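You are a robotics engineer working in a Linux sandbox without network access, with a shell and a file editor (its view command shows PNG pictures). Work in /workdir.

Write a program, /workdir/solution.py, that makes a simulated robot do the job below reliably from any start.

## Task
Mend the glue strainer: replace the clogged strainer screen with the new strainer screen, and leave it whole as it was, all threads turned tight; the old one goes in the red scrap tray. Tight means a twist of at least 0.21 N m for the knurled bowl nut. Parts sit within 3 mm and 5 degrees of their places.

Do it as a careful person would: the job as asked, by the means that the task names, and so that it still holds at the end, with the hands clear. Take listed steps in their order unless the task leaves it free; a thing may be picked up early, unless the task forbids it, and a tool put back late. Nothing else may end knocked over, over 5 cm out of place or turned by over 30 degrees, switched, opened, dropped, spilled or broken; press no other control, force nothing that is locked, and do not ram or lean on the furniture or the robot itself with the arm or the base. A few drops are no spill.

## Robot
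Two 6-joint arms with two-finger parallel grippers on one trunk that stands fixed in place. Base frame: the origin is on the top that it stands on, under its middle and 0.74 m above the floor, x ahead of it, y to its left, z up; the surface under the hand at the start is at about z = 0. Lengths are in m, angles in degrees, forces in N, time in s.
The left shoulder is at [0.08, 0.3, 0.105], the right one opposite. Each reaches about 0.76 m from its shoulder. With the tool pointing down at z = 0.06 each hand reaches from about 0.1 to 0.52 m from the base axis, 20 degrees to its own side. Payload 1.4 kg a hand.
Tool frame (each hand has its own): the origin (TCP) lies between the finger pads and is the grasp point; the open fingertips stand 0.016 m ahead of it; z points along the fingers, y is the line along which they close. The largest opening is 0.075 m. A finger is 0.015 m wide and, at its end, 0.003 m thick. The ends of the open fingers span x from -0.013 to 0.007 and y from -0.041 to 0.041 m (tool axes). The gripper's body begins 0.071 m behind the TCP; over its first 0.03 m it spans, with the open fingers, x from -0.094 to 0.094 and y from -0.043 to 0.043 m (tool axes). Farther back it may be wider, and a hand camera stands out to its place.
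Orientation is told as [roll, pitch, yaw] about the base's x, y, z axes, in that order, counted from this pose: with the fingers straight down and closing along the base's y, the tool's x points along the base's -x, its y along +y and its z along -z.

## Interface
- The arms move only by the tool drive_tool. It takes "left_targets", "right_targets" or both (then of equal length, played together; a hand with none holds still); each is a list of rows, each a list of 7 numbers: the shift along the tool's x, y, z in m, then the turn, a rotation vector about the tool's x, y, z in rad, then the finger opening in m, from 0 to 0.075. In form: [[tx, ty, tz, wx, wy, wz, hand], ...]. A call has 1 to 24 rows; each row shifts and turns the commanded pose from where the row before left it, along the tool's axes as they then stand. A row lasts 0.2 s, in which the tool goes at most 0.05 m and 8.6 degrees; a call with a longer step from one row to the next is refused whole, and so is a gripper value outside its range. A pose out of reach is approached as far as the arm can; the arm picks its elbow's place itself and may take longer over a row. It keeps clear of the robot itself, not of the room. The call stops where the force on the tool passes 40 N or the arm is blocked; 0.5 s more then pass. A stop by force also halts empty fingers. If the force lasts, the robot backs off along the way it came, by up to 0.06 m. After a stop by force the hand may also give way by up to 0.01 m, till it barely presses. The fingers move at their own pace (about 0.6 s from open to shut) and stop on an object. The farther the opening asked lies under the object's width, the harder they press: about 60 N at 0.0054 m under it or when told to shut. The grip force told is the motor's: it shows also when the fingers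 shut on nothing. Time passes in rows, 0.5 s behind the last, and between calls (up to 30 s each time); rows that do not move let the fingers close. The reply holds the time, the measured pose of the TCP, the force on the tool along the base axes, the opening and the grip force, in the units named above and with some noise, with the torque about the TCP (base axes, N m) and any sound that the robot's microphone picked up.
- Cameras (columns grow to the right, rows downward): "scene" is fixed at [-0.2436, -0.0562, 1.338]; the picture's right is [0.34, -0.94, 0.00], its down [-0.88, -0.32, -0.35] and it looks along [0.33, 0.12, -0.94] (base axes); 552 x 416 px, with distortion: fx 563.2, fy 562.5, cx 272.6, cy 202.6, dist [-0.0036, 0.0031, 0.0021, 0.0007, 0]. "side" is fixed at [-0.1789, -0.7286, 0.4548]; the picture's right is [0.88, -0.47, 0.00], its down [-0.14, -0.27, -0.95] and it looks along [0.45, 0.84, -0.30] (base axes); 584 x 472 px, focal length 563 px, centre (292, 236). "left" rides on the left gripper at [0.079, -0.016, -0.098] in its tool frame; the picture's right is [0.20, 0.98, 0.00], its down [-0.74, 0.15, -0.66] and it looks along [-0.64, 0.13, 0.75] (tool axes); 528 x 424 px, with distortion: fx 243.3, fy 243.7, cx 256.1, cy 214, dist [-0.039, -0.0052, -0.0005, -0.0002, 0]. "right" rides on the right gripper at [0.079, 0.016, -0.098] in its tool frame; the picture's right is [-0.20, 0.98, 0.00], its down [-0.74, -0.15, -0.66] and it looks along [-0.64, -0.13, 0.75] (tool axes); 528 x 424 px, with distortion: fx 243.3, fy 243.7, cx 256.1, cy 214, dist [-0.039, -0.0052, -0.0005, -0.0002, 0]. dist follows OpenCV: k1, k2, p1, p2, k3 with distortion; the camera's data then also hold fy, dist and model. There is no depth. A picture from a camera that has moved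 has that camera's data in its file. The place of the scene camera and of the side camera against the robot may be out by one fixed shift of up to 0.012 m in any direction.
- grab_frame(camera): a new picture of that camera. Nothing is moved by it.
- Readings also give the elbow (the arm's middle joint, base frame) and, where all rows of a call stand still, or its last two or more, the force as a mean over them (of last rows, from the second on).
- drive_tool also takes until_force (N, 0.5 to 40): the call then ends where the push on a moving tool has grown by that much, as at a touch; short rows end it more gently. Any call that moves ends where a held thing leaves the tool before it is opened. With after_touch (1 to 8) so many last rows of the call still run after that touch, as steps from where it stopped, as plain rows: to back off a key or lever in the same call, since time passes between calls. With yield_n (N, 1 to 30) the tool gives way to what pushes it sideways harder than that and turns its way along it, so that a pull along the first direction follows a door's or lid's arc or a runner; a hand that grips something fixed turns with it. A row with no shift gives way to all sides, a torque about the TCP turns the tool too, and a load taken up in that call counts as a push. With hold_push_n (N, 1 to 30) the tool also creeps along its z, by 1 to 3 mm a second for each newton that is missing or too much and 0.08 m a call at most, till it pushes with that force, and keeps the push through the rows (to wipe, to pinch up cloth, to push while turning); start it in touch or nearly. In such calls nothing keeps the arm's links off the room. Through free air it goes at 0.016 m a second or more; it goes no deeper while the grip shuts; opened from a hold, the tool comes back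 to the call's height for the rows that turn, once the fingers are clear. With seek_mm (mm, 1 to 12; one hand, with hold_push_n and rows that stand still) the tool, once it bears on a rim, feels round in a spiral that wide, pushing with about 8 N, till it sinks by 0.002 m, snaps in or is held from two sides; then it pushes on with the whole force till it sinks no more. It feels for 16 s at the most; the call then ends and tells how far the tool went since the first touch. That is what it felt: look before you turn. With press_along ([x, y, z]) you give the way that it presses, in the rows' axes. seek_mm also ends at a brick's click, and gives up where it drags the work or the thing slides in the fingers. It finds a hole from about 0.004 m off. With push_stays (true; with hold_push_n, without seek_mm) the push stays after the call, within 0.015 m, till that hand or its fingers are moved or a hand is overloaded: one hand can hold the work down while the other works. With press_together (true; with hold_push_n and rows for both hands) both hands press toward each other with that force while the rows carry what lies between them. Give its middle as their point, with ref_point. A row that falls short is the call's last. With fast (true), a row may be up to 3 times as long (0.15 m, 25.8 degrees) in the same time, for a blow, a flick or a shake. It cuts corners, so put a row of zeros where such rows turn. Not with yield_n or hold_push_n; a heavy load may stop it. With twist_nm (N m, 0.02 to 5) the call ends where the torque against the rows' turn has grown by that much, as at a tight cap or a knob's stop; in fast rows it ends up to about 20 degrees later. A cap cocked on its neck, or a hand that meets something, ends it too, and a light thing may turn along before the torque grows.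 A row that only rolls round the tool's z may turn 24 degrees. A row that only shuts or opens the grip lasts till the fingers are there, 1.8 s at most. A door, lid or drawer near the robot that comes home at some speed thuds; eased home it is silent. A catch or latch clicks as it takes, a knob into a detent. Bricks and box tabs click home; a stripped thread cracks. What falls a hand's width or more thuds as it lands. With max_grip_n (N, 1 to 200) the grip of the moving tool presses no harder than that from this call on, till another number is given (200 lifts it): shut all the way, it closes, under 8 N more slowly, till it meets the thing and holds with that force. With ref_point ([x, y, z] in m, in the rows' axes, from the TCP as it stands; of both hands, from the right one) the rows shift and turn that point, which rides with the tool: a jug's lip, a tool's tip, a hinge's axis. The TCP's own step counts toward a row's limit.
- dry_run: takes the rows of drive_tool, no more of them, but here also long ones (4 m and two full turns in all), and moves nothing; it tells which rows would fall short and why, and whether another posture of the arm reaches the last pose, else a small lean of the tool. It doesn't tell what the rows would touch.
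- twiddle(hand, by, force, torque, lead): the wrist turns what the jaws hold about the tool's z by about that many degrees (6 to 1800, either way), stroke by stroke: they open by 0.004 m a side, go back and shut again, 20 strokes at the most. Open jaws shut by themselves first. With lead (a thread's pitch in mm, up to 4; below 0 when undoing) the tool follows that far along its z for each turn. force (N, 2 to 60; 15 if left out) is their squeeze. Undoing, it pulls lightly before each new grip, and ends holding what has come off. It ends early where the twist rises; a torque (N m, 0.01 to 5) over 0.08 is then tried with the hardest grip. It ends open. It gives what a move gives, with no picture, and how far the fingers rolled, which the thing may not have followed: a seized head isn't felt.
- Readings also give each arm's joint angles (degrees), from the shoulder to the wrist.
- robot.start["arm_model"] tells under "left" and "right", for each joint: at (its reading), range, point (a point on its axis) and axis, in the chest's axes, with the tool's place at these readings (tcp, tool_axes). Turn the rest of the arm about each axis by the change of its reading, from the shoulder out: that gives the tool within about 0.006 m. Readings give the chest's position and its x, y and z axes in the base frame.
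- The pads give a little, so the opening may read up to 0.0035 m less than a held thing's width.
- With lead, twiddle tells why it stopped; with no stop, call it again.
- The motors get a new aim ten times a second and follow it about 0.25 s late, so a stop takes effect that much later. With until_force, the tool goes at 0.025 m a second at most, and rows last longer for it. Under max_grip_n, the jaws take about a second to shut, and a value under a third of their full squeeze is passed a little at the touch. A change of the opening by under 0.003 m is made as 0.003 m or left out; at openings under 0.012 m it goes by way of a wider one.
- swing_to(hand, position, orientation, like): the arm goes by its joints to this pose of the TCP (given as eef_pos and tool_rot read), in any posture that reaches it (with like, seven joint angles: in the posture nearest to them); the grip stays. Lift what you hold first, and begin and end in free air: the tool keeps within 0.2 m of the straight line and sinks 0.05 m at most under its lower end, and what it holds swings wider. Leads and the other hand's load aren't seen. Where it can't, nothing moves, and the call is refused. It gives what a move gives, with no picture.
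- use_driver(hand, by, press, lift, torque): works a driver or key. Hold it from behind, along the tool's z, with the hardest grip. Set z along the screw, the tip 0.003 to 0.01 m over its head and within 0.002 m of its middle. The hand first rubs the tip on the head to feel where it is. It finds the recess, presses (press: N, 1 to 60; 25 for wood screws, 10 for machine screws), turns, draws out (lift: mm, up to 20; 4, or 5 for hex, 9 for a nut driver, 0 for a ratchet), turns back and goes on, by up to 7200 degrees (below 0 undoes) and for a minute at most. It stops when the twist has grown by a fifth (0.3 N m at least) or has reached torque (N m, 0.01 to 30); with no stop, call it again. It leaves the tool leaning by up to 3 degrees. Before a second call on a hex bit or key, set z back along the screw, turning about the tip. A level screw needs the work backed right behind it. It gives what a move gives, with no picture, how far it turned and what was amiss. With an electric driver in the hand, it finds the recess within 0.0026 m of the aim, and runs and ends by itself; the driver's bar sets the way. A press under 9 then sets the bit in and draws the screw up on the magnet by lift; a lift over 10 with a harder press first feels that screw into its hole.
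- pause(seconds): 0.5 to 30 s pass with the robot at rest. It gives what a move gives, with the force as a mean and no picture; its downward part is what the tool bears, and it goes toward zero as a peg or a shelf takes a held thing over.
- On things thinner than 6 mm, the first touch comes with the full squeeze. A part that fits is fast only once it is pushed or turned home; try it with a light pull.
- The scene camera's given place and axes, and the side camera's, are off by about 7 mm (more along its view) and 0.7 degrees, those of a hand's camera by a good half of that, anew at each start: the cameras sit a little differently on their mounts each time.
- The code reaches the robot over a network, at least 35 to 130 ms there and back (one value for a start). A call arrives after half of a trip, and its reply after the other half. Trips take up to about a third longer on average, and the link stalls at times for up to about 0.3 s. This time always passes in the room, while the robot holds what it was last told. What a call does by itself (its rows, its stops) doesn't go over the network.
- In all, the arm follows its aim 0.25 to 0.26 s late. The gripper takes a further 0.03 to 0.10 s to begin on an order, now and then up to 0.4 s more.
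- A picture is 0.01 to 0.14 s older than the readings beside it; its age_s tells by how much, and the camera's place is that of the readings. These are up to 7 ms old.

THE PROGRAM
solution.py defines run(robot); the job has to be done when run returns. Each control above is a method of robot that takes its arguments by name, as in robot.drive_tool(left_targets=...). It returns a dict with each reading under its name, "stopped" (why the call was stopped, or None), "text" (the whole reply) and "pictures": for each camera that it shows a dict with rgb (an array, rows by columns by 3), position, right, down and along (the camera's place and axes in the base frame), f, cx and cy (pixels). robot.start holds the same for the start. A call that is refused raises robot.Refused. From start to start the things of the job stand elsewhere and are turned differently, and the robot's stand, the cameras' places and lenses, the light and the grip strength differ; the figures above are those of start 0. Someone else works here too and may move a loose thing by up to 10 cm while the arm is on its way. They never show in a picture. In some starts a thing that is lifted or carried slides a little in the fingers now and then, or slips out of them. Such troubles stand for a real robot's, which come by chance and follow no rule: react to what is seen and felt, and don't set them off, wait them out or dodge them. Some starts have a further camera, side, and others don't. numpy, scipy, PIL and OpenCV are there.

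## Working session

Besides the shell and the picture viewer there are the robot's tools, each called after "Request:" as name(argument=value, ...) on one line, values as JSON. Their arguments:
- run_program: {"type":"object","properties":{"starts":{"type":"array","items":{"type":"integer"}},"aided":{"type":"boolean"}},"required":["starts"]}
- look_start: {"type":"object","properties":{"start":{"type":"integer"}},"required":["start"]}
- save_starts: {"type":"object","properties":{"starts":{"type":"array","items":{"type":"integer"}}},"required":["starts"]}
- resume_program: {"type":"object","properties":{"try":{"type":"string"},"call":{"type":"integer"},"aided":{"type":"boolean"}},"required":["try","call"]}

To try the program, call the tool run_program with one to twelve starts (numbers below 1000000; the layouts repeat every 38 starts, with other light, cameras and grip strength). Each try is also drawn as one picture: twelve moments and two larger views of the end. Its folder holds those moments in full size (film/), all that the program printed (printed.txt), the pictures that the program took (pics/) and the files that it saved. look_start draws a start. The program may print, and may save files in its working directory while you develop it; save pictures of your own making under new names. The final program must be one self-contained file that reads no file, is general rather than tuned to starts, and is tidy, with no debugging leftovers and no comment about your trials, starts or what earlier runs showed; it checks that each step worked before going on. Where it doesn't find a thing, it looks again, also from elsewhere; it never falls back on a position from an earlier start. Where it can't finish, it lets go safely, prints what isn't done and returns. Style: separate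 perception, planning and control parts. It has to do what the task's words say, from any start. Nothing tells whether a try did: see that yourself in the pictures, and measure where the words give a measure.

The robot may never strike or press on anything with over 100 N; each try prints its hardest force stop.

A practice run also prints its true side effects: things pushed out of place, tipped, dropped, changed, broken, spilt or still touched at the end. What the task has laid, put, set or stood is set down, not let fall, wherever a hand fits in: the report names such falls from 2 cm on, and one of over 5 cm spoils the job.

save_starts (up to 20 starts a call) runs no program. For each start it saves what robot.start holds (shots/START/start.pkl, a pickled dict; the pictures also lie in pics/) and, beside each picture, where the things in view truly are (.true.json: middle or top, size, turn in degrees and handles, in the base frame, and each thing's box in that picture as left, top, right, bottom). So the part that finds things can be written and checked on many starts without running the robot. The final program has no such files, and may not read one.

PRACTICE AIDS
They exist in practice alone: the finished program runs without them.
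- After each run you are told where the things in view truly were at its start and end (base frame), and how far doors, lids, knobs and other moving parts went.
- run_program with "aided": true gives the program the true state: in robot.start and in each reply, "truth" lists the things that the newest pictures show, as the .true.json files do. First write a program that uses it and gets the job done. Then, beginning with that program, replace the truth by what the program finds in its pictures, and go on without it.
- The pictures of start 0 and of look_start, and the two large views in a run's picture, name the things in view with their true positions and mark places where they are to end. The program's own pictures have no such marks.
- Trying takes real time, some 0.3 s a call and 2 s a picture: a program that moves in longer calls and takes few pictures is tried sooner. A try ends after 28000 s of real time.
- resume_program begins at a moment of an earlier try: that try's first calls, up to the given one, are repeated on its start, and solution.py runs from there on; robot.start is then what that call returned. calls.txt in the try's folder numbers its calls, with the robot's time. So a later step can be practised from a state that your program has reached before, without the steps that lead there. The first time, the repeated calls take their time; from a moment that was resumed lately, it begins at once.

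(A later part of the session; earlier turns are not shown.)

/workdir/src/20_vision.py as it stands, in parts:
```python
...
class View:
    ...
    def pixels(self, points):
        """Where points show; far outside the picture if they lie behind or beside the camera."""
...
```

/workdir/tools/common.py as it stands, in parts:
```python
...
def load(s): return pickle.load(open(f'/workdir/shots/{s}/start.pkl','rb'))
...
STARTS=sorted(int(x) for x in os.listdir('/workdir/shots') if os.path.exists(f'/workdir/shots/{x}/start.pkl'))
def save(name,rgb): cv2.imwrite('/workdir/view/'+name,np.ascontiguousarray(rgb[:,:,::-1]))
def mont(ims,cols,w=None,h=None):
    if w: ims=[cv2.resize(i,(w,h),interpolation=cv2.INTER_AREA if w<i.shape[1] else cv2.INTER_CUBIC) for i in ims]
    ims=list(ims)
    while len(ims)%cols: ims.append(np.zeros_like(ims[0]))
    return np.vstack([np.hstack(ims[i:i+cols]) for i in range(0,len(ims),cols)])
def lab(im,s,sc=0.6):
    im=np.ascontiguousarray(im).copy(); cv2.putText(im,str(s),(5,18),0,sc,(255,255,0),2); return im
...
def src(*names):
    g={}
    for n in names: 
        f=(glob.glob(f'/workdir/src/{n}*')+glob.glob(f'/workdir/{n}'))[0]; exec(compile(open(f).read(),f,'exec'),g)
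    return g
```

```bash
cd /workdir && grep -E "STEP|grip|TROUBLE|down|clogged|scrap" runs/018_start9/out.txt | cut -c1-230 | sed -n 1,90p
```

```text
  4   8.1   4 sight scrap tray tilt 0 yaw 17 n 49248 at [156.4 -56.   -0. ] col 0.95 sight 1.00 match 0.52 merit 1.47
  4   8.1   5 sight scrap tray tilt 0 yaw 108 n 30618 at [157.5 -66.1   0.1] col 0.86 sight 0.52 match 0.72 merit 1.38
 25  39.5   9 STEP part nut aside
 26  39.5   9 sight scrap tray tilt 0 yaw 18 n 1494 at [164.  -53.4   0. ] col 0.87 sight 0.52 match 0.72 merit 1.39
 26  39.5  10 grip part nut side left room 0.0219 play 0.01 tilt 0.0 pitch 10.0 heading 0.0
 98 218.8  10 STEP part nut aside
100 222.0  11 sight scrap tray tilt 0 yaw 18 n 387 at [159.8 -57.3  -4.6] col 0.85 sight 0.38 match 1.00 merit 1.46
102 226.3  11 down tool [294.2 -18.4  20.1] lag [ 3.2  3.7  4.6 -0.1] F [ 1.2 -0.3  3.7] M [0.02, 0.05, -0.06] op 0.0307 | load [296.  -20.2   7.7] tilt [-0.2  0.1] true [299. -14.   9.] y-15 t0
105 230.2  11 sight scrap tray tilt 0 yaw 19 n 294 at [163.9 -57.9  -5.5] col 0.79 sight 0.35 match 0.53 merit 1.11
105 230.2  11 STEP part collar aside
106 230.2  11 sight scrap tray tilt 0 yaw 18 n 1395 at [164.1 -53.6  -0. ] col 0.82 sight 0.52 match 0.72 merit 1.34
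106 230.2  12 grip part collar side left room 0.0184 play 0.01 tilt 0.0 pitch 10.0 heading 0.0
115 241.1  12 STEP part collar aside
119 251.3  13 down tool [205.3 429.   17. ] lag [2.2 2.8 8.2 0.3] F [-2.2 -0.4  7. ] M [-0.1, -0.04, 0.01] op 0.0234 | load [205.5 430.7   4.5] tilt [-0.2 -0.1] true [212. 437.   5.] y40 t1
122 255.1  13 STEP part bowl aside
123 255.1  13 sight scrap tray tilt 0 yaw 17 n 1386 at [168.8 -47.2  -0. ] col 0.89 sight 0.50 match 0.75 merit 1.42
123 255.1  13 grip part bowl side left room 0.022 play 0.01 tilt 0.0 pitch 25.0 heading 10.0
133 272.5  14 STEP part bowl aside
135 275.9  14 sight scrap tray tilt 0 yaw 18 n 1362 at [157.3 -60.   -5. ] col 0.97 sight 0.44 match 1.00 merit 1.63
137 280.3  14 down tool [173.3 -49.1  69.9] lag [3.6 2.5 8.2 0. ] F [0.6 0.6 6. ] M [0.2, -0.05, 0.02] op 0.0554 | load [174.7 -52.6  45.4] tilt [0.2 0.5] true [180. -45.  45.] y-115 t1
140 283.7  15 sight scrap tray tilt 0 yaw 18 n 1521 at [158.  -59.5  -4. ] col 0.53 sight 0.69 match 0.76 merit 1.16
140 283.7  15 STEP part retainer aside
141 283.7  15 sight scrap tray tilt 0 yaw 18 n 1512 at [164.  -53.2   0. ] col 0.66 sight 0.50 match 0.75 merit 1.19
141 283.7  15 grip part retainer side left room 0.0237 play 0.01 tilt 0.0 pitch 10.0 heading 0.0
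150 296.2  15 STEP part retainer aside
152 299.1  16 sight scrap tray tilt 0 yaw 18 n 246 at [164.5 -62.4  -6.1] col 0.23 sight 0.62 match 0.70 merit 0.78
152 299.1  16 sight scrap tray tilt 0 yaw 107 n 7254 at [117.  -63.8  -2. ] col 0.43 sight 0.67 match 0.09 merit 0.50
154 303.8  16 down tool [99.2 40.2 18.3] lag [4.  1.9 4.9 0.1] F [ 0.3 -1.3  4.9] M [0.02, 0.04, -0.01] op 0.0351 | load [100.   40.2   5.4] tilt [-0.2 -0.1] true [105.  48.   6.] y-83 t0
157 307.2  17 sight scrap tray tilt 0 yaw 19 n 1509 at [161.8 -61.7  -3.4] col 0.22 sight 0.88 match 0.79 merit 0.96
157 307.2  17 sight scrap tray tilt 0 yaw 68 n 6426 at [236.  -10.6  -0.8] col 0.31 sight 0.77 match 0.05 merit 0.36
157 307.2  17 STEP part clogged screen into the tray
158 307.2  17 sight scrap tray tilt 0 yaw 18 n 1476 at [164.  -53.2  -0. ] col 0.74 sight 0.50 match 0.75 merit 1.27
158 307.2  18 grip part clogged screen side left room 0.021 play 0.01 tilt 0.0 pitch 20.0 heading 20.0
167 321.4  18 held clogged screen step [-0.   0.4 -0.5 -0.3 -0.8  0. ] col 0.81 match 0.81
167 321.4  18 STEP part clogged screen into the tray
169 324.7  19 held clogged screen step [ 1.3  0.1 -0.2  0.6 -0.1 -0. ] col 0.83 match 0.91
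169 324.7  19 sight scrap tray tilt 0 yaw 124 n 4734 at [235.5   3.5  -0. ] col 0.17 sight 0.52 match 0.12 merit 0.26
171 329.7  20 down tool [248.3   8.7  50.9] lag [ 2.2  1.8  7.2 -0.2] F [ 0.9 -0.3  5.1] M [0.06, 0.04, 0.01] op 0.0333 | load [250.6   8.1  31.6] tilt [-0.1  0.4] true [256.  15.  31.] y-84 t1
174 333.1  20 sight scrap tray tilt 0 yaw 18 n 135 at [163.1 -75.2   3.2] col 0.20 sight 0.42 match 0.45 merit 0.49
174 333.1  20 sight scrap tray tilt 0 yaw 97 n 3600 at [249.  -45.4  -0.3] col 0.22 sight 0.81 match 0.15 merit 0.36
174 333.1  20 sight clogged screen tilt 0 yaw -26 n 507 at [251.2   8.3   0.8] col 0.94 sight 1.00 match 0.87 merit 1.80
174 333.1  20 STEP part clogged screen into the tray
175 333.1  21 sight scrap tray tilt 0 yaw 18 n 1476 at [164.1 -53.2  -0. ] col 0.72 sight 0.50 match 0.71 merit 1.22
175 333.1  22 grip part clogged screen side left room 0.0185 play 0.01 tilt 0.0 pitch 20.0 heading 40.0
178 338.0  22 sight scrap tray tilt 0 yaw 82 n 3042 at [234.6 -38.4   0.3] col 0.15 sight 0.71 match 0.12 merit 0.25
178 338.0  23 sight clogged screen tilt 0 yaw -11 n 507 at [249.2   8.3   3.3] col 0.88 sight 1.00 match 0.78 merit 1.66
180 339.8  23 sight scrap tray tilt 0 yaw 168 n 2970 at [202.5  10.8   0.9] col 0.20 sight 0.56 match 0.22 merit 0.36
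180 339.8  24 sight clogged screen tilt 0 yaw -11 n 507 at [250.7   8.    1.1] col 0.90 sight 1.00 match 0.82 merit 1.72
185 347.7  24 held clogged screen step [ 0.1  1.1 -0.1 -0.7 -0.9  0. ] col 0.82 match 0.78
185 347.7  24 STEP part clogged screen into the tray
187 349.6  24 held clogged screen step [ 0.  -0.  -0.1  0.1 -0.  -0. ] col 0.83 match 0.93
187 349.6  25 sight scrap tray tilt 0 yaw 79 n 4176 at [209.8   2.3   0.2] col 0.17 sight 0.56 match 0.11 merit 0.25
189 354.6  25 down tool [247.9  10.3  50.2] lag [3.9 3.2 6.2 0.1] F [-1.1  1.2  6. ] M [0.15, 0.06, 0.0] op 0.0338 | load [250.5   9.6  31.5] tilt [0.2 0.2] true [255.  17.  31.] y-92 t0
192 358.0  25 sight scrap tray tilt 0 yaw 18 n 273 at [165.3 -74.5  -4. ] col 0.30 sight 0.44 match 0.48 merit 0.61
192 358.0  25 sight scrap tray tilt 0 yaw 86 n 3636 at [238.1 -37.1  -1.5] col 0.22 sight 0.75 match 0.25 merit 0.43
192 358.0  26 sight clogged screen tilt 0 yaw -32 n 507 at [250.2  10.8   2.3] col 0.91 sight 1.00 match 0.85 merit 1.75
192 358.0  26 STEP part clogged screen into the tray
193 358.0  26 sight scrap tray tilt 0 yaw 18 n 1476 at [164.1 -53.2  -0. ] col 0.68 sight 0.50 match 0.71 merit 1.19
193 358.0  26 sight clogged screen tilt 0 yaw -32 n 1 at [131.6  78.3  -0. ] col 0.12 sight 0.48 match 0.26 merit 0.30
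193 358.0  28 grip part clogged screen side left room 0.0194 play 0.01 tilt 0.0 pitch 20.0 heading 30.0
196 362.8  28 sight scrap tray tilt 0 yaw 18 n 204 at [165.4 -75.1  -4.2] col 0.30 sight 0.42 match 0.50 merit 0.62
196 362.8  28 sight scrap tray tilt 0 yaw 83 n 3240 at [244.1 -37.2  -2.4] col 0.24 sight 0.79 match 0.24 merit 0.45
196 362.8  29 sight clogged screen tilt 0 yaw -32 n 507 at [250.3  10.9   1.9] col 0.90 sight 1.00 match 0.88 merit 1.79
198 364.8  29 sight scrap tray tilt 0 yaw 18 n 1122 at [160.1 -61.7  -4.9] col 0.25 sight 0.42 match 0.65 merit 0.67
198 364.8  29 sight scrap tray tilt 0 yaw 75 n 3672 at [240.8 -37.4  -0.1] col 0.26 sight 0.90 match 0.19 merit 0.44
198 364.8  29 sight clogged screen tilt 0 yaw -32 n 507 at [250.1   9.8   0.8] col 0.95 sight 1.00 match 0.91 merit 1.86
203 373.2  30 held clogged screen step [ 0.4  0.6 -0.3 -0.6 -0.7  0. ] col 0.83 match 0.84
203 373.2  30 STEP part clogged screen into the tray
205 374.8  30 held clogged screen step [-0.2  0.1  0.5  0.1  0.1 -0. ] col 0.83 match 0.84
205 374.8  30 sight scrap tray tilt 0 yaw 127 n 4770 at [234.5   2.8  -0. ] col 0.17 sight 0.50 match 0.12 merit 0.26
207 379.8  31 down tool [246.4  11.9  50.4] lag [3.1 3.2 6.  0. ] F [0.4 0.5 3.5] M [0.09, 0.07, -0.01] op 0.0333 | load [250.2  10.4  31.5] tilt [-0.3 -0. ] true [255.  17.  31.] y-87 t0
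210 383.2  31 sight scrap tray tilt 0 yaw 18 n 240 at [163.3 -75.1  -0.5] col 0.25 sight 0.42 match 0.50 merit 0.57
210 383.2  31 sight scrap tray tilt 0 yaw 86 n 3672 at [245.8 -37.9  -1.9] col 0.22 sight 0.83 match 0.20 merit 0.40
210 383.2  31 sight clogged screen tilt 0 yaw -31 n 507 at [249.7  10.9   2.2] col 0.91 sight 1.00 match 0.88 merit 1.78
210 383.2  31 STEP part clogged screen into the tray
211 383.2  32 sight scrap tray tilt 0 yaw 18 n 1476 at [164.  -53.1  -0. ] col 0.73 sight 0.50 match 0.75 merit 1.26
211 383.2  32 sight clogged screen tilt 0 yaw -31 n 2 at [131.1  77.9   0. ] col 0.11 sight 0.48 match 0.28 merit 0.30
211 383.2  33 grip part clogged screen side left room 0.0189 play 0.01 tilt 0.0 pitch 20.0 heading 30.0
214 388.0  33 sight scrap tray tilt 0 yaw 24 n 207 at [173.4 -50.6   3.3] col 0.27 sight 0.44 match 0.05 merit 0.31
214 388.0  34 sight scrap tray tilt 0 yaw 84 n 3528 at [245.2 -37.3  -1.8] col 0.23 sight 0.81 match 0.23 merit 0.44
214 388.0  34 sight clogged screen tilt 0 yaw -27 n 507 at [251.1  10.7   0.5] col 0.94 sight 1.00 match 0.88 merit 1.81
216 390.1  34 sight scrap tray tilt 0 yaw 18 n 516 at [160.4 -67.4   5. ] col 0.30 sight 0.40 match 0.63 merit 0.70
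216 390.1  34 sight scrap tray tilt 0 yaw 83 n 3546 at [247.8 -36.9  -0.9] col 0.22 sight 0.90 match 0.21 merit 0.41
216 390.1  35 sight clogged screen tilt 0 yaw -27 n 507 at [251.4  11.2   0.8] col 0.90 sight 1.00 match 0.88 merit 1.78
221 398.1  35 held clogged screen step [ 0.3  0.6 -0.2 -0.2 -0.8  0. ] col 0.90 match 0.85
221 398.1  35 STEP part clogged screen into the tray
223 399.6  36 held clogged screen step [-0.1 -0.  -0.1  0.4 -0.4 -0. ] col 0.83 match 0.89
223 399.6  36 sight scrap tray tilt 0 yaw 124 n 4644 at [235.6   3.6  -0. ] col 0.15 sight 0.50 match 0.12 merit 0.24
225 404.6  36 down tool [248.1  10.9  50.9] lag [ 4.3  3.3  7.  -0. ] F [ 0.8 -0.6  4.5] M [0.12, 0.01, -0.01] op 0.0333 | load [250.9  10.1  31.7] tilt [-0.1  0.3] true [257.  17.  31.] y-87 t1
228 408.1  36 sight scrap tray tilt 0 yaw 18 n 351 at [165.  -74.5  -4.1] col 0.30 sight 0.44 match 0.48 merit 0.61
```

```bash
cd /workdir && grep -E "STEP|TROUBLE|down|NOTE" runs/018_start9/out.txt | cut -c1-230 | sed -n 28,70p; ls runs/018_start9 runs/018_start23
```

```text
246 434.8  42 STEP part clogged screen into the tray
257 448.8  45 STEP part clogged screen into the tray
261 454.9  46 down tool [251.2  29.   53.4] lag [3.6 3.7 5.3 0.3] F [-0.2 -0.8  3.5] M [0.17, -0.01, 0.01] op 0.0333 | load [249.9  24.9  29.3] tilt [0.2 0.1] true [256.  33.  31.] y-174 t1
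264 457.7  46 STEP part clogged screen into the tray
275 471.9  50 STEP part clogged screen into the tray
279 478.5  51 down tool [251.   28.9  49.8] lag [4.  3.3 6.1 0.5] F [ 1.2 -1.   4.7] M [0.08, 0.1, 0.0] op 0.0338 | load [250.1  24.9  30.7] tilt [-0.1  0.1] true [257.  33.  31.] y-179 t0
282 481.3  51 STEP part clogged screen into the tray
293 496.2  54 STEP part clogged screen into the tray
297 505.1  55 down tool [159.  -58.1  96.2] lag [15.4 -3.5 59.   1.1] F [-0.9  1.5 26.4] M [0.57, 0.16, 0.02] op 0.0338 | load [159.1 -60.3  76.7] tilt [-2.9  3.2] true [168. -52. 118.] y114 t2
300 508.9  55 STEP part new screen onto the stud
311 525.5  57 STEP part new screen onto the stud
325 544.1  59 STEP part retainer onto the stud
336 559.7  62 STEP part retainer onto the stud
349 575.6  62 STEP part bowl onto the stud
353 581.0  64 TROUBLE what the bowl is not where it was
354 582.8  64 STEP part bowl onto the stud
441 906.6 225 NOTE what found bowl tilt 0.0 at [171.1 -49.    5.8] yaw 0 true [177. -43.  45.] y-118 t0
441 906.6 225 STEP part bowl onto the stud
454 924.8 228 STEP part bowl onto the stud
469 946.2 230 STEP part collar onto the stud
480 962.5 232 STEP part collar onto the stud
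492 979.0 233 STEP part nut onto the stud
503 993.6 235 STEP part nut onto the stud
516 1012.0 235 STEP part None
runs/018_start23:
calls.pkl
calls.txt
film
film.png
out.txt
pics
printed.txt
solution.py

runs/018_start9:
calls.pkl
calls.txt
film
film.png
out.txt
pics
printed.txt
solution.py
```

View /workdir/runs/018_start9/film.png

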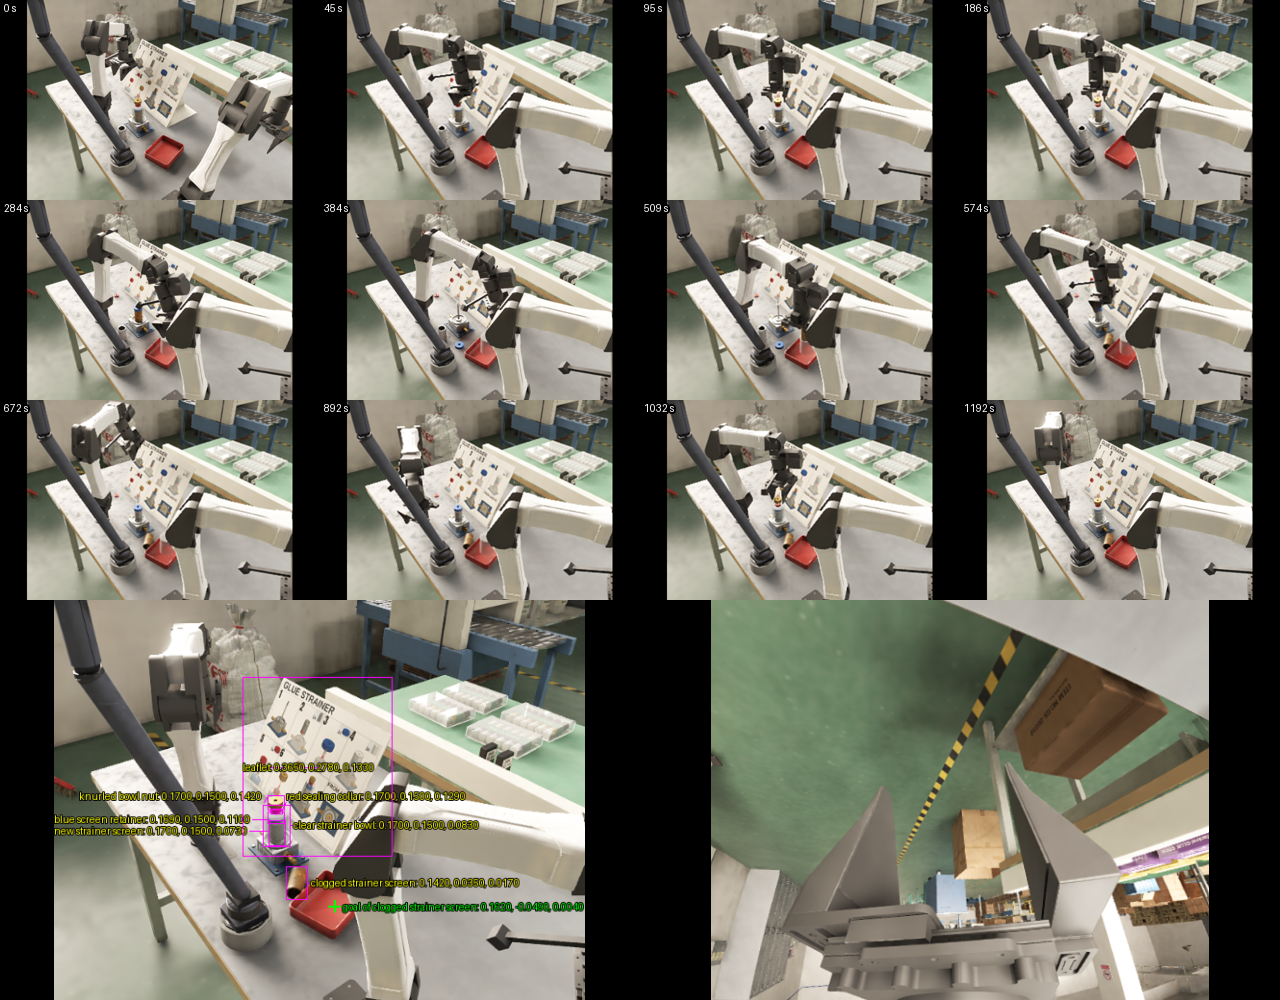

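```bash
cd /workdir && cat tools/fake.py tools/replay.py tools/vis.py tools/ed.py; ls /tmp/*.py | tr '\n' ' '
```

```text
import sys; sys.path.insert(0,'/workdir/tools')
from common import *
from scipy.spatial.transform import Rotation
class Fake:
    class Refused(Exception): pass
    def __init__(s,n,g):
        s.g=g; s.start=load(n); s.start['truth']=list(truth(n).values()); s.r=dict(s.start); s.rows=0; s.calls=0
        s.c={h:g['Chain'](s.start,h) for h in('left','right')}; s.q={h:s.c[h].zero.copy() for h in s.c}; s.T={h:s.c[h].forward(s.q[h]) for h in s.c}
    def drive_tool(s,left_targets=None,right_targets=None,**k):
        g=s.g; s.r=dict(s.r); s.calls+=1
        for h,rows in(('left',left_targets),('right',right_targets)):
            for r in rows or []:
                assert np.linalg.norm(r[:3])<=.05 and (np.linalg.norm(r[3:6])<=.15), r
                s.T[h]=s.T[h]@g['pose'](r[:3],g['turn'](r[3:6])); s.q[h]=s.c[h].solve(s.T[h],s.q[h]); s.r[h+'_opening']=r[6]; s.rows+=1
            s.r[h+'_eef_pos']=s.T[h][:3,3]; s.r[h+'_tool_rot']=Rotation.from_matrix(s.T[h][:3,:3]@g['FINGERS_DOWN']).as_euler('xyz',degrees=True); s.r[h+'_joint angles']=np.insert(np.degrees(s.q[h]),2,0)
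        return s.r
    def grab_frame(s,camera): return {'pictures':{}}
if __name__=='__main__':
    import time; os.chdir('/tmp'); 
    for n in map(int,sys.argv[1:]):
        g=src('solution.py'); t=time.time(); f=Fake(n,g); g['run'](f); print(n,time.time()-t,f.rows,f.calls,open('out.txt').read().count('no route'))
"""Offline replay of a logged run with the solution it ran with (or the current src); collects hook data."""
import sys,os; sys.path.insert(0,'/workdir/tools')
from common import *
class Done(BaseException): pass
class Robot:
    class Refused(Exception): pass
    def __init__(s,L,upto): s.L=L; s.start=L[0][2]; s.n=0; s.upto=upto
    def __getattr__(s,name):
        def call(**kw):
            s.n+=1
            if s.n>=len(s.L) or s.n>s.upto: raise Done()
            e=s.L[s.n]; assert e[0]==name,(s.n,e[0],name)
            if isinstance(e[2],str): raise s.Refused(e[2])
            return e[2]
        return call
def replay(run,hook=None,upto=10**9,code=None):
    d=rundir(run); L=calls(run); os.makedirs('/tmp/rp',exist_ok=True); os.chdir('/tmp/rp')
    import re
    text=re.sub(r'^REPLAY=.*\n','',open(code or d+'/solution.py').read(),flags=re.M)
    g={'__name__':'sol'}; import types; m=types.ModuleType('sol'); sys.modules['sol']=m; g=m.__dict__
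    exec(compile(text,'solution.py','exec'),g)
    if hook: g['_HOOK'][0]=lambda tag,k: hook(g,g['_R'][0].n,tag,k)
    try: g['run'](Robot(L,upto))
    except Done: pass
    os.chdir('/workdir'); return g
import sys; sys.path.insert(0,'/workdir/tools')
from common import *
def draw(view,outlines,sc=2,box=None,im=None):
    if im is None: im=cv2.resize(np.clip(view.rgb,0,255).astype(np.uint8),None,fx=sc,fy=sc,interpolation=cv2.INTER_CUBIC)
    for o in outlines:
        px=view.pixels(o.points); ok=(o.weight[:,0]>0)&(view.at(view.open,px)>0)
        for u in px[ok]: cv2.circle(im,tuple(((u+.5)*sc-.5).round().astype(int).tolist()),1 if sc>2 else 0,(0,255,0),-1)
    if box is not None:
        x0,y0,w,h=[int(b*sc) for b in box]; im=cv2.copyMakeBorder(im,900,900,900,900,0)[y0+900:y0+900+h,x0+900:x0+900+w]
    return im
import glob
def sub(n,a,b):
    f=glob.glob('/workdir/src/'+n+'*')[0]; s=open(f).read(); assert s.count(a)==1,(f,a[:80],s.count(a)); open(f,'w').write(s.replace(a,b))
def between(n,a,b,new):
    """Replace from the start of a up to the start of b."""
    f=glob.glob('/workdir/src/'+n+'*')[0]; s=open(f).read(); assert s.count(a)==1,(f,a[:80],s.count(a))
    i=s.index(a); j=len(s) if b is None else s.index(b,i+1); open(f,'w').write(s[:i]+new+s[j:])
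/tmp/a1.py /tmp/a2.py /tmp/ba.py /tmp/ba2.py /tmp/ba3.py /tmp/ba4.py /tmp/c1.py /tmp/c2.py /tmp/cal.py /tmp/e1.py /tmp/e2.py /tmp/e3.py /tmp/e4.py /tmp/f1.py /tmp/f2.py /tmp/f3.py /tmp/kin.py /tmp/lf.py /tmp/m.py /tmp/m1.py /tmp/m2.py /tmp/ov.py /tmp/r1.py /tmp/t.py /tmp/t1.py /tmp/t1b.py /tmp/t2.py /tmp/t3.py /tmp/t4.py /tmp/z1.py /tmp/z2.py /tmp/z3.py /tmp/z4.py /tmp/z5.py 
```

```bash
cd /workdir && grep -E "^(11[0-9]|12[0-9]|13[0-9]|23[0-9]|24[0-9]|25[0-6]) " runs/018_start13/out.txt | grep -E "bowl|TROUB" | cut -c1-230 | tail -32; echo; grep -E "new screen" runs/018_start19/out.txt | cut -c1-200 | sed -n 1,34p
```

```text
135 264.8  14 STEP part bowl aside
136 264.8  14 grip part bowl side left room 0.0239 play 0.01 tilt 0.0 pitch 30.0 heading 20.0
239 409.4  29 STEP part bowl onto the stud
240 409.4  29 sight bowl tilt 0 yaw 54 n 1153 at [359.4 362.2   0. ] col 0.26 sight 0.80 match 0.27 merit 0.50
240 409.4  30 grip part bowl side left room 0.0494 play 0.01 tilt 0.0 pitch 30.0 heading 30.0
243 416.4  30 sight bowl tilt 0 yaw 55 n 507 at [226.7 371.5  -3.9] col 0.05 sight 0.84 match 0.04 merit 0.08
243 416.4  30 sight bowl tilt 0 yaw 55 n 2754 at [327.1 495.7   1.3] col 0.39 sight 1.00 match 0.24 merit 0.63
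243 416.4  30 TROUBLE what the bowl is not where it was
244 417.9  30 STEP part bowl onto the stud
246 421.6  31 sight bowl tilt 0 yaw -0 n 14 at [170.2 148.5  63.6] col 0.38 sight 0.84 match 0.23 merit 0.59
246 421.6  31 onstud part bowl xyz [ 0.7 -0.5 21.6] matched 0.2336 colour 0.3803 in_sight 0.8354
248 424.8  31 sight bowl tilt 0 yaw -0 n 14 at [170.5 149.4  68.8] col 0.16 sight 0.91 match 0.21 merit 0.36
248 424.8  31 onstud part bowl xyz [ 1.1  0.4 26.8] matched 0.2133 colour 0.1579 in_sight 0.9146
251 431.5  32 sight bowl tilt 0 yaw -4 n 22994 at [183.4 309.4  -0. ] col 0.69 sight 1.00 match 0.75 merit 1.44
251 431.5  36 sight bowl tilt 90 yaw 90 n 121332 at [185.7 308.4  -0. ] col 0.53 sight 1.00 match 0.41 merit 0.95
251 431.5  36 sight bowl tilt 180 yaw 0 n 22994 at [184.2 308.4   0. ] col 0.68 sight 1.00 match 0.73 merit 1.41
251 431.5  40 sight bowl tilt -90 yaw 89 n 121332 at [ 192.1 -265.6   -0. ] col 0.55 sight 0.40 match 0.60 merit 0.93
252 431.5  41 sight bowl tilt 0 yaw -0 n 27109 at [189.6 321.9  -0.6] col 0.89 sight 0.63 match 0.90 merit 1.61
252 431.5  45 sight bowl tilt 90 yaw 61 n 145488 at [217.1 373.7  -0.1] col 1.00 sight 0.93 match 0.58 merit 1.56
252 431.5  45 sight bowl tilt 180 yaw 0 n 27109 at [190.3 322.2  -0.7] col 0.90 sight 0.70 match 0.86 merit 1.62
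252 431.5  49 sight bowl tilt -90 yaw 62 n 145488 at [218.2 375.6  -0. ] col 1.00 sight 0.95 match 0.56 merit 1.55
254 453.1  50 sight bowl tilt 0 yaw -1 n 7394 at [187.5 310.9   0.9] col 0.75 sight 1.00 match 0.73 merit 1.48
254 453.1  53 sight bowl tilt 90 yaw 93 n 40980 at [549.6 451.8   6. ] col 0.62 sight 0.54 match 0.46 merit 0.95
254 453.1  54 sight bowl tilt 180 yaw 0 n 7394 at [189.3 308.4  -0.6] col 0.81 sight 1.00 match 0.66 merit 1.47
254 453.1  57 sight bowl tilt -90 yaw 124 n 40980 at [198.4 297.4  -3.6] col 0.70 sight 1.00 match 0.30 merit 1.00
256 461.7  57 sight bowl tilt 0 yaw -1 n 507 at [189.  309.1  -0.6] col 0.95 sight 1.00 match 0.72 merit 1.67
256 461.7  58 sight bowl tilt 90 yaw 132 n 6084 at [197.1 299.1   0.7] col 0.81 sight 1.00 match 0.30 merit 1.11
256 461.7  58 sight bowl tilt 180 yaw -1 n 507 at [186.3 310.1   0.8] col 0.91 sight 1.00 match 0.65 merit 1.56
256 461.7  58 sight bowl tilt -90 yaw 132 n 6084 at [196.7 299.2   1.2] col 0.82 sight 1.00 match 0.38 merit 1.20
256 461.7  58 NOTE what found bowl tilt 0.0 at [189.  309.1  -0.6] yaw -1 true [184. 312.  41.] y-5 t0
256 461.7  58 STEP part bowl onto the stud

  4   8.3   7 sight new screen tilt 0 yaw 0 n 17510 at [106.1  62.6  -0. ] col 0.70 sight 0.71 match 0.99 merit 1.53
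  4   8.3   8 sight new screen tilt 0 yaw -0 n 15861 at [106.5  62.7  -0. ] col 0.70 sight 0.71 match 0.99 merit 1.53
 26  43.0  10 sight new screen tilt 0 yaw 0 n 507 at [106.4  62.6  -0. ] col 0.70 sight 0.71 match 0.99 merit 1.53
108 240.1  12 sight new screen tilt 0 yaw -0 n 258 at [103.9  65.4  -0.8] col 0.51 sight 0.39 match 0.81 merit 1.01
108 240.1  12 sight new screen tilt 0 yaw 0 n 999 at [103.8  65.1  -0.9] col 0.50 sight 0.40 match 0.83 merit 1.03
113 248.3  13 sight new screen tilt 0 yaw 0 n 253 at [102.8  61.5   3.7] col 0.65 sight 0.39 match 0.89 merit 1.21
114 248.3  13 sight new screen tilt 0 yaw 0 n 507 at [106.5  62.8  -0. ] col 0.69 sight 0.71 match 0.99 merit 1.53
131 269.6  14 sight new screen tilt 0 yaw -0 n 507 at [106.2  62.5  -0. ] col 0.70 sight 0.71 match 0.98 merit 1.53
148 296.1  17 sight new screen tilt 0 yaw 0 n 507 at [106.4  62.6  -0. ] col 0.70 sight 0.71 match 0.98 merit 1.52
159 315.3  19 sight new screen tilt 0 yaw -0 n 453 at [102.5  62.2   0.7] col 0.70 sight 0.55 match 0.79 merit 1.28
164 323.3  19 sight new screen tilt 0 yaw -0 n 355 at [102.8  62.1   0.5] col 0.68 sight 0.47 match 0.78 merit 1.22
165 323.3  20 sight new screen tilt 0 yaw -0 n 507 at [106.5  62.6   0. ] col 0.70 sight 0.71 match 0.99 merit 1.53
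182 351.4  22 STEP part new screen onto the stud
183 351.4  22 sight new screen tilt 0 yaw -0 n 507 at [106.5  62.6  -0. ] col 0.70 sight 0.71 match 0.99 merit 1.53
183 351.4  23 grip part new screen side left room 0.0275 play 0.01 tilt 0.0 pitch 25.0 heading 10.0
186 357.3  23 sight new screen tilt 0 yaw -70 n 507 at [95.6 49.3 -0.5] col -0.04 sight 1.00 match 0.32 merit 0.29
186 357.3  24 sight new screen tilt 0 yaw -70 n 1765 at [11.4 55.3  0.7] col 0.49 sight 0.80 match 0.26 merit 0.73
186 357.3  24 TROUBLE what the new screen is not where it was
187 358.8  24 STEP part new screen onto the stud
189 361.1  24 sight new screen tilt 0 yaw -0 n 6 at [170.3 149.3  48.6] col 0.00 sight 0.83 match 0.28 merit 0.26
189 361.1  24 onstud part new screen xyz [ 0.8 -0.8  6.6] matched 0.281 colour 0.0 in_sight 0.8345
191 364.8  24 sight new screen tilt 0 yaw -0 n 6 at [171.9 151.   49.8] col 0.00 sight 0.83 match 0.23 merit 0.21
191 364.8  24 onstud part new screen xyz [2.5 0.9 7.8] matched 0.2314 colour 0.0 in_sight 0.8345
194 371.6  25 sight new screen tilt 0 yaw -0 n 15613 at [ 42.9 122.    0.1] col 0.70 sight 0.66 match 0.97 merit 1.49
194 371.6  29 sight new screen tilt 90 yaw 60 n 80064 at [ 92.1 177.6   0.1] col 0.66 sight 0.56 match 0.60 merit 1.11
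195 371.6  29 sight new screen tilt 0 yaw -0 n 20206 at [ 37.3 147.5  -0.2] col 0.56 sight 0.48 match 0.90 merit 1.19
195 371.6  33 sight new screen tilt 90 yaw 106 n 100200 at [164.5  -0.2  -0. ] col 0.51 sight 0.72 match 0.45 merit 0.89
198 387.6  34 sight new screen tilt 0 yaw 0 n 12083 at [ 38.7 121.9  -4.3] col 0.70 sight 0.97 match 0.85 merit 1.54
198 387.6  37 sight new screen tilt 90 yaw 44 n 56952 at [-18.3  52.8  -1.5] col 0.70 sight 0.83 match 0.49 merit 1.15
200 392.9  38 sight new screen tilt 0 yaw 0 n 507 at [ 38.3 121.1  -5.3] col 0.70 sight 0.94 match 0.93 merit 1.60
200 392.9  38 sight new screen tilt 90 yaw 58 n 6084 at [ 29.5 107.    0.5] col 0.00 sight 0.95 match 0.57 merit 0.56
200 392.9  38 NOTE what found new screen tilt 0.0 at [ 38.3 121.1  -4. ] yaw 0 true [ 43. 122.  31.] y50 t0
200 392.9  38 STEP part new screen onto the stud
201 392.9  39 sight new screen tilt 0 yaw 0 n 453 at [ 42.9 122.1   0. ] col 0.70 sight 0.66 match 0.94 merit 1.46
```

```bash
cd /workdir && cat > /tmp/ext.py <<'E'
import sys; sys.path.insert(0,'/workdir/tools')
from common import *
g=src('00','10','20'); ims=[]
S=[s for s in STARTS if s<38]
for s in S:
    st=load(s); v=g['View'](st['pictures']['scene']); rgb=st['pictures']['scene']['rgb']
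    X,Y=np.meshgrid(np.arange(0.75,-0.35,-0.005),np.arange(0.9,-0.9,-0.005),indexing='ij')
    P=np.stack([X,Y,0*X],-1); px=v.pixels(P).astype(np.float32)
    im=cv2.remap(rgb,px[...,0],px[...,1],cv2.INTER_LINEAR)
    def p(x,y): return (int((0.9-y)/0.005),int((0.75-x)/0.005))
    cv2.rectangle(im,p(0.10,-0.44),p(0.44,0.44),(0,255,0),1); cv2.rectangle(im,p(-0.08,-0.6),p(0.55,0.6),(255,0,0),1)
    ims.append(lab(im,s))
save('m.png',mont(ims[:20],4)); save('m2.png',mont(ims[20:],4))
E
python /tmp/ext.py
```

```text
(no output)
```

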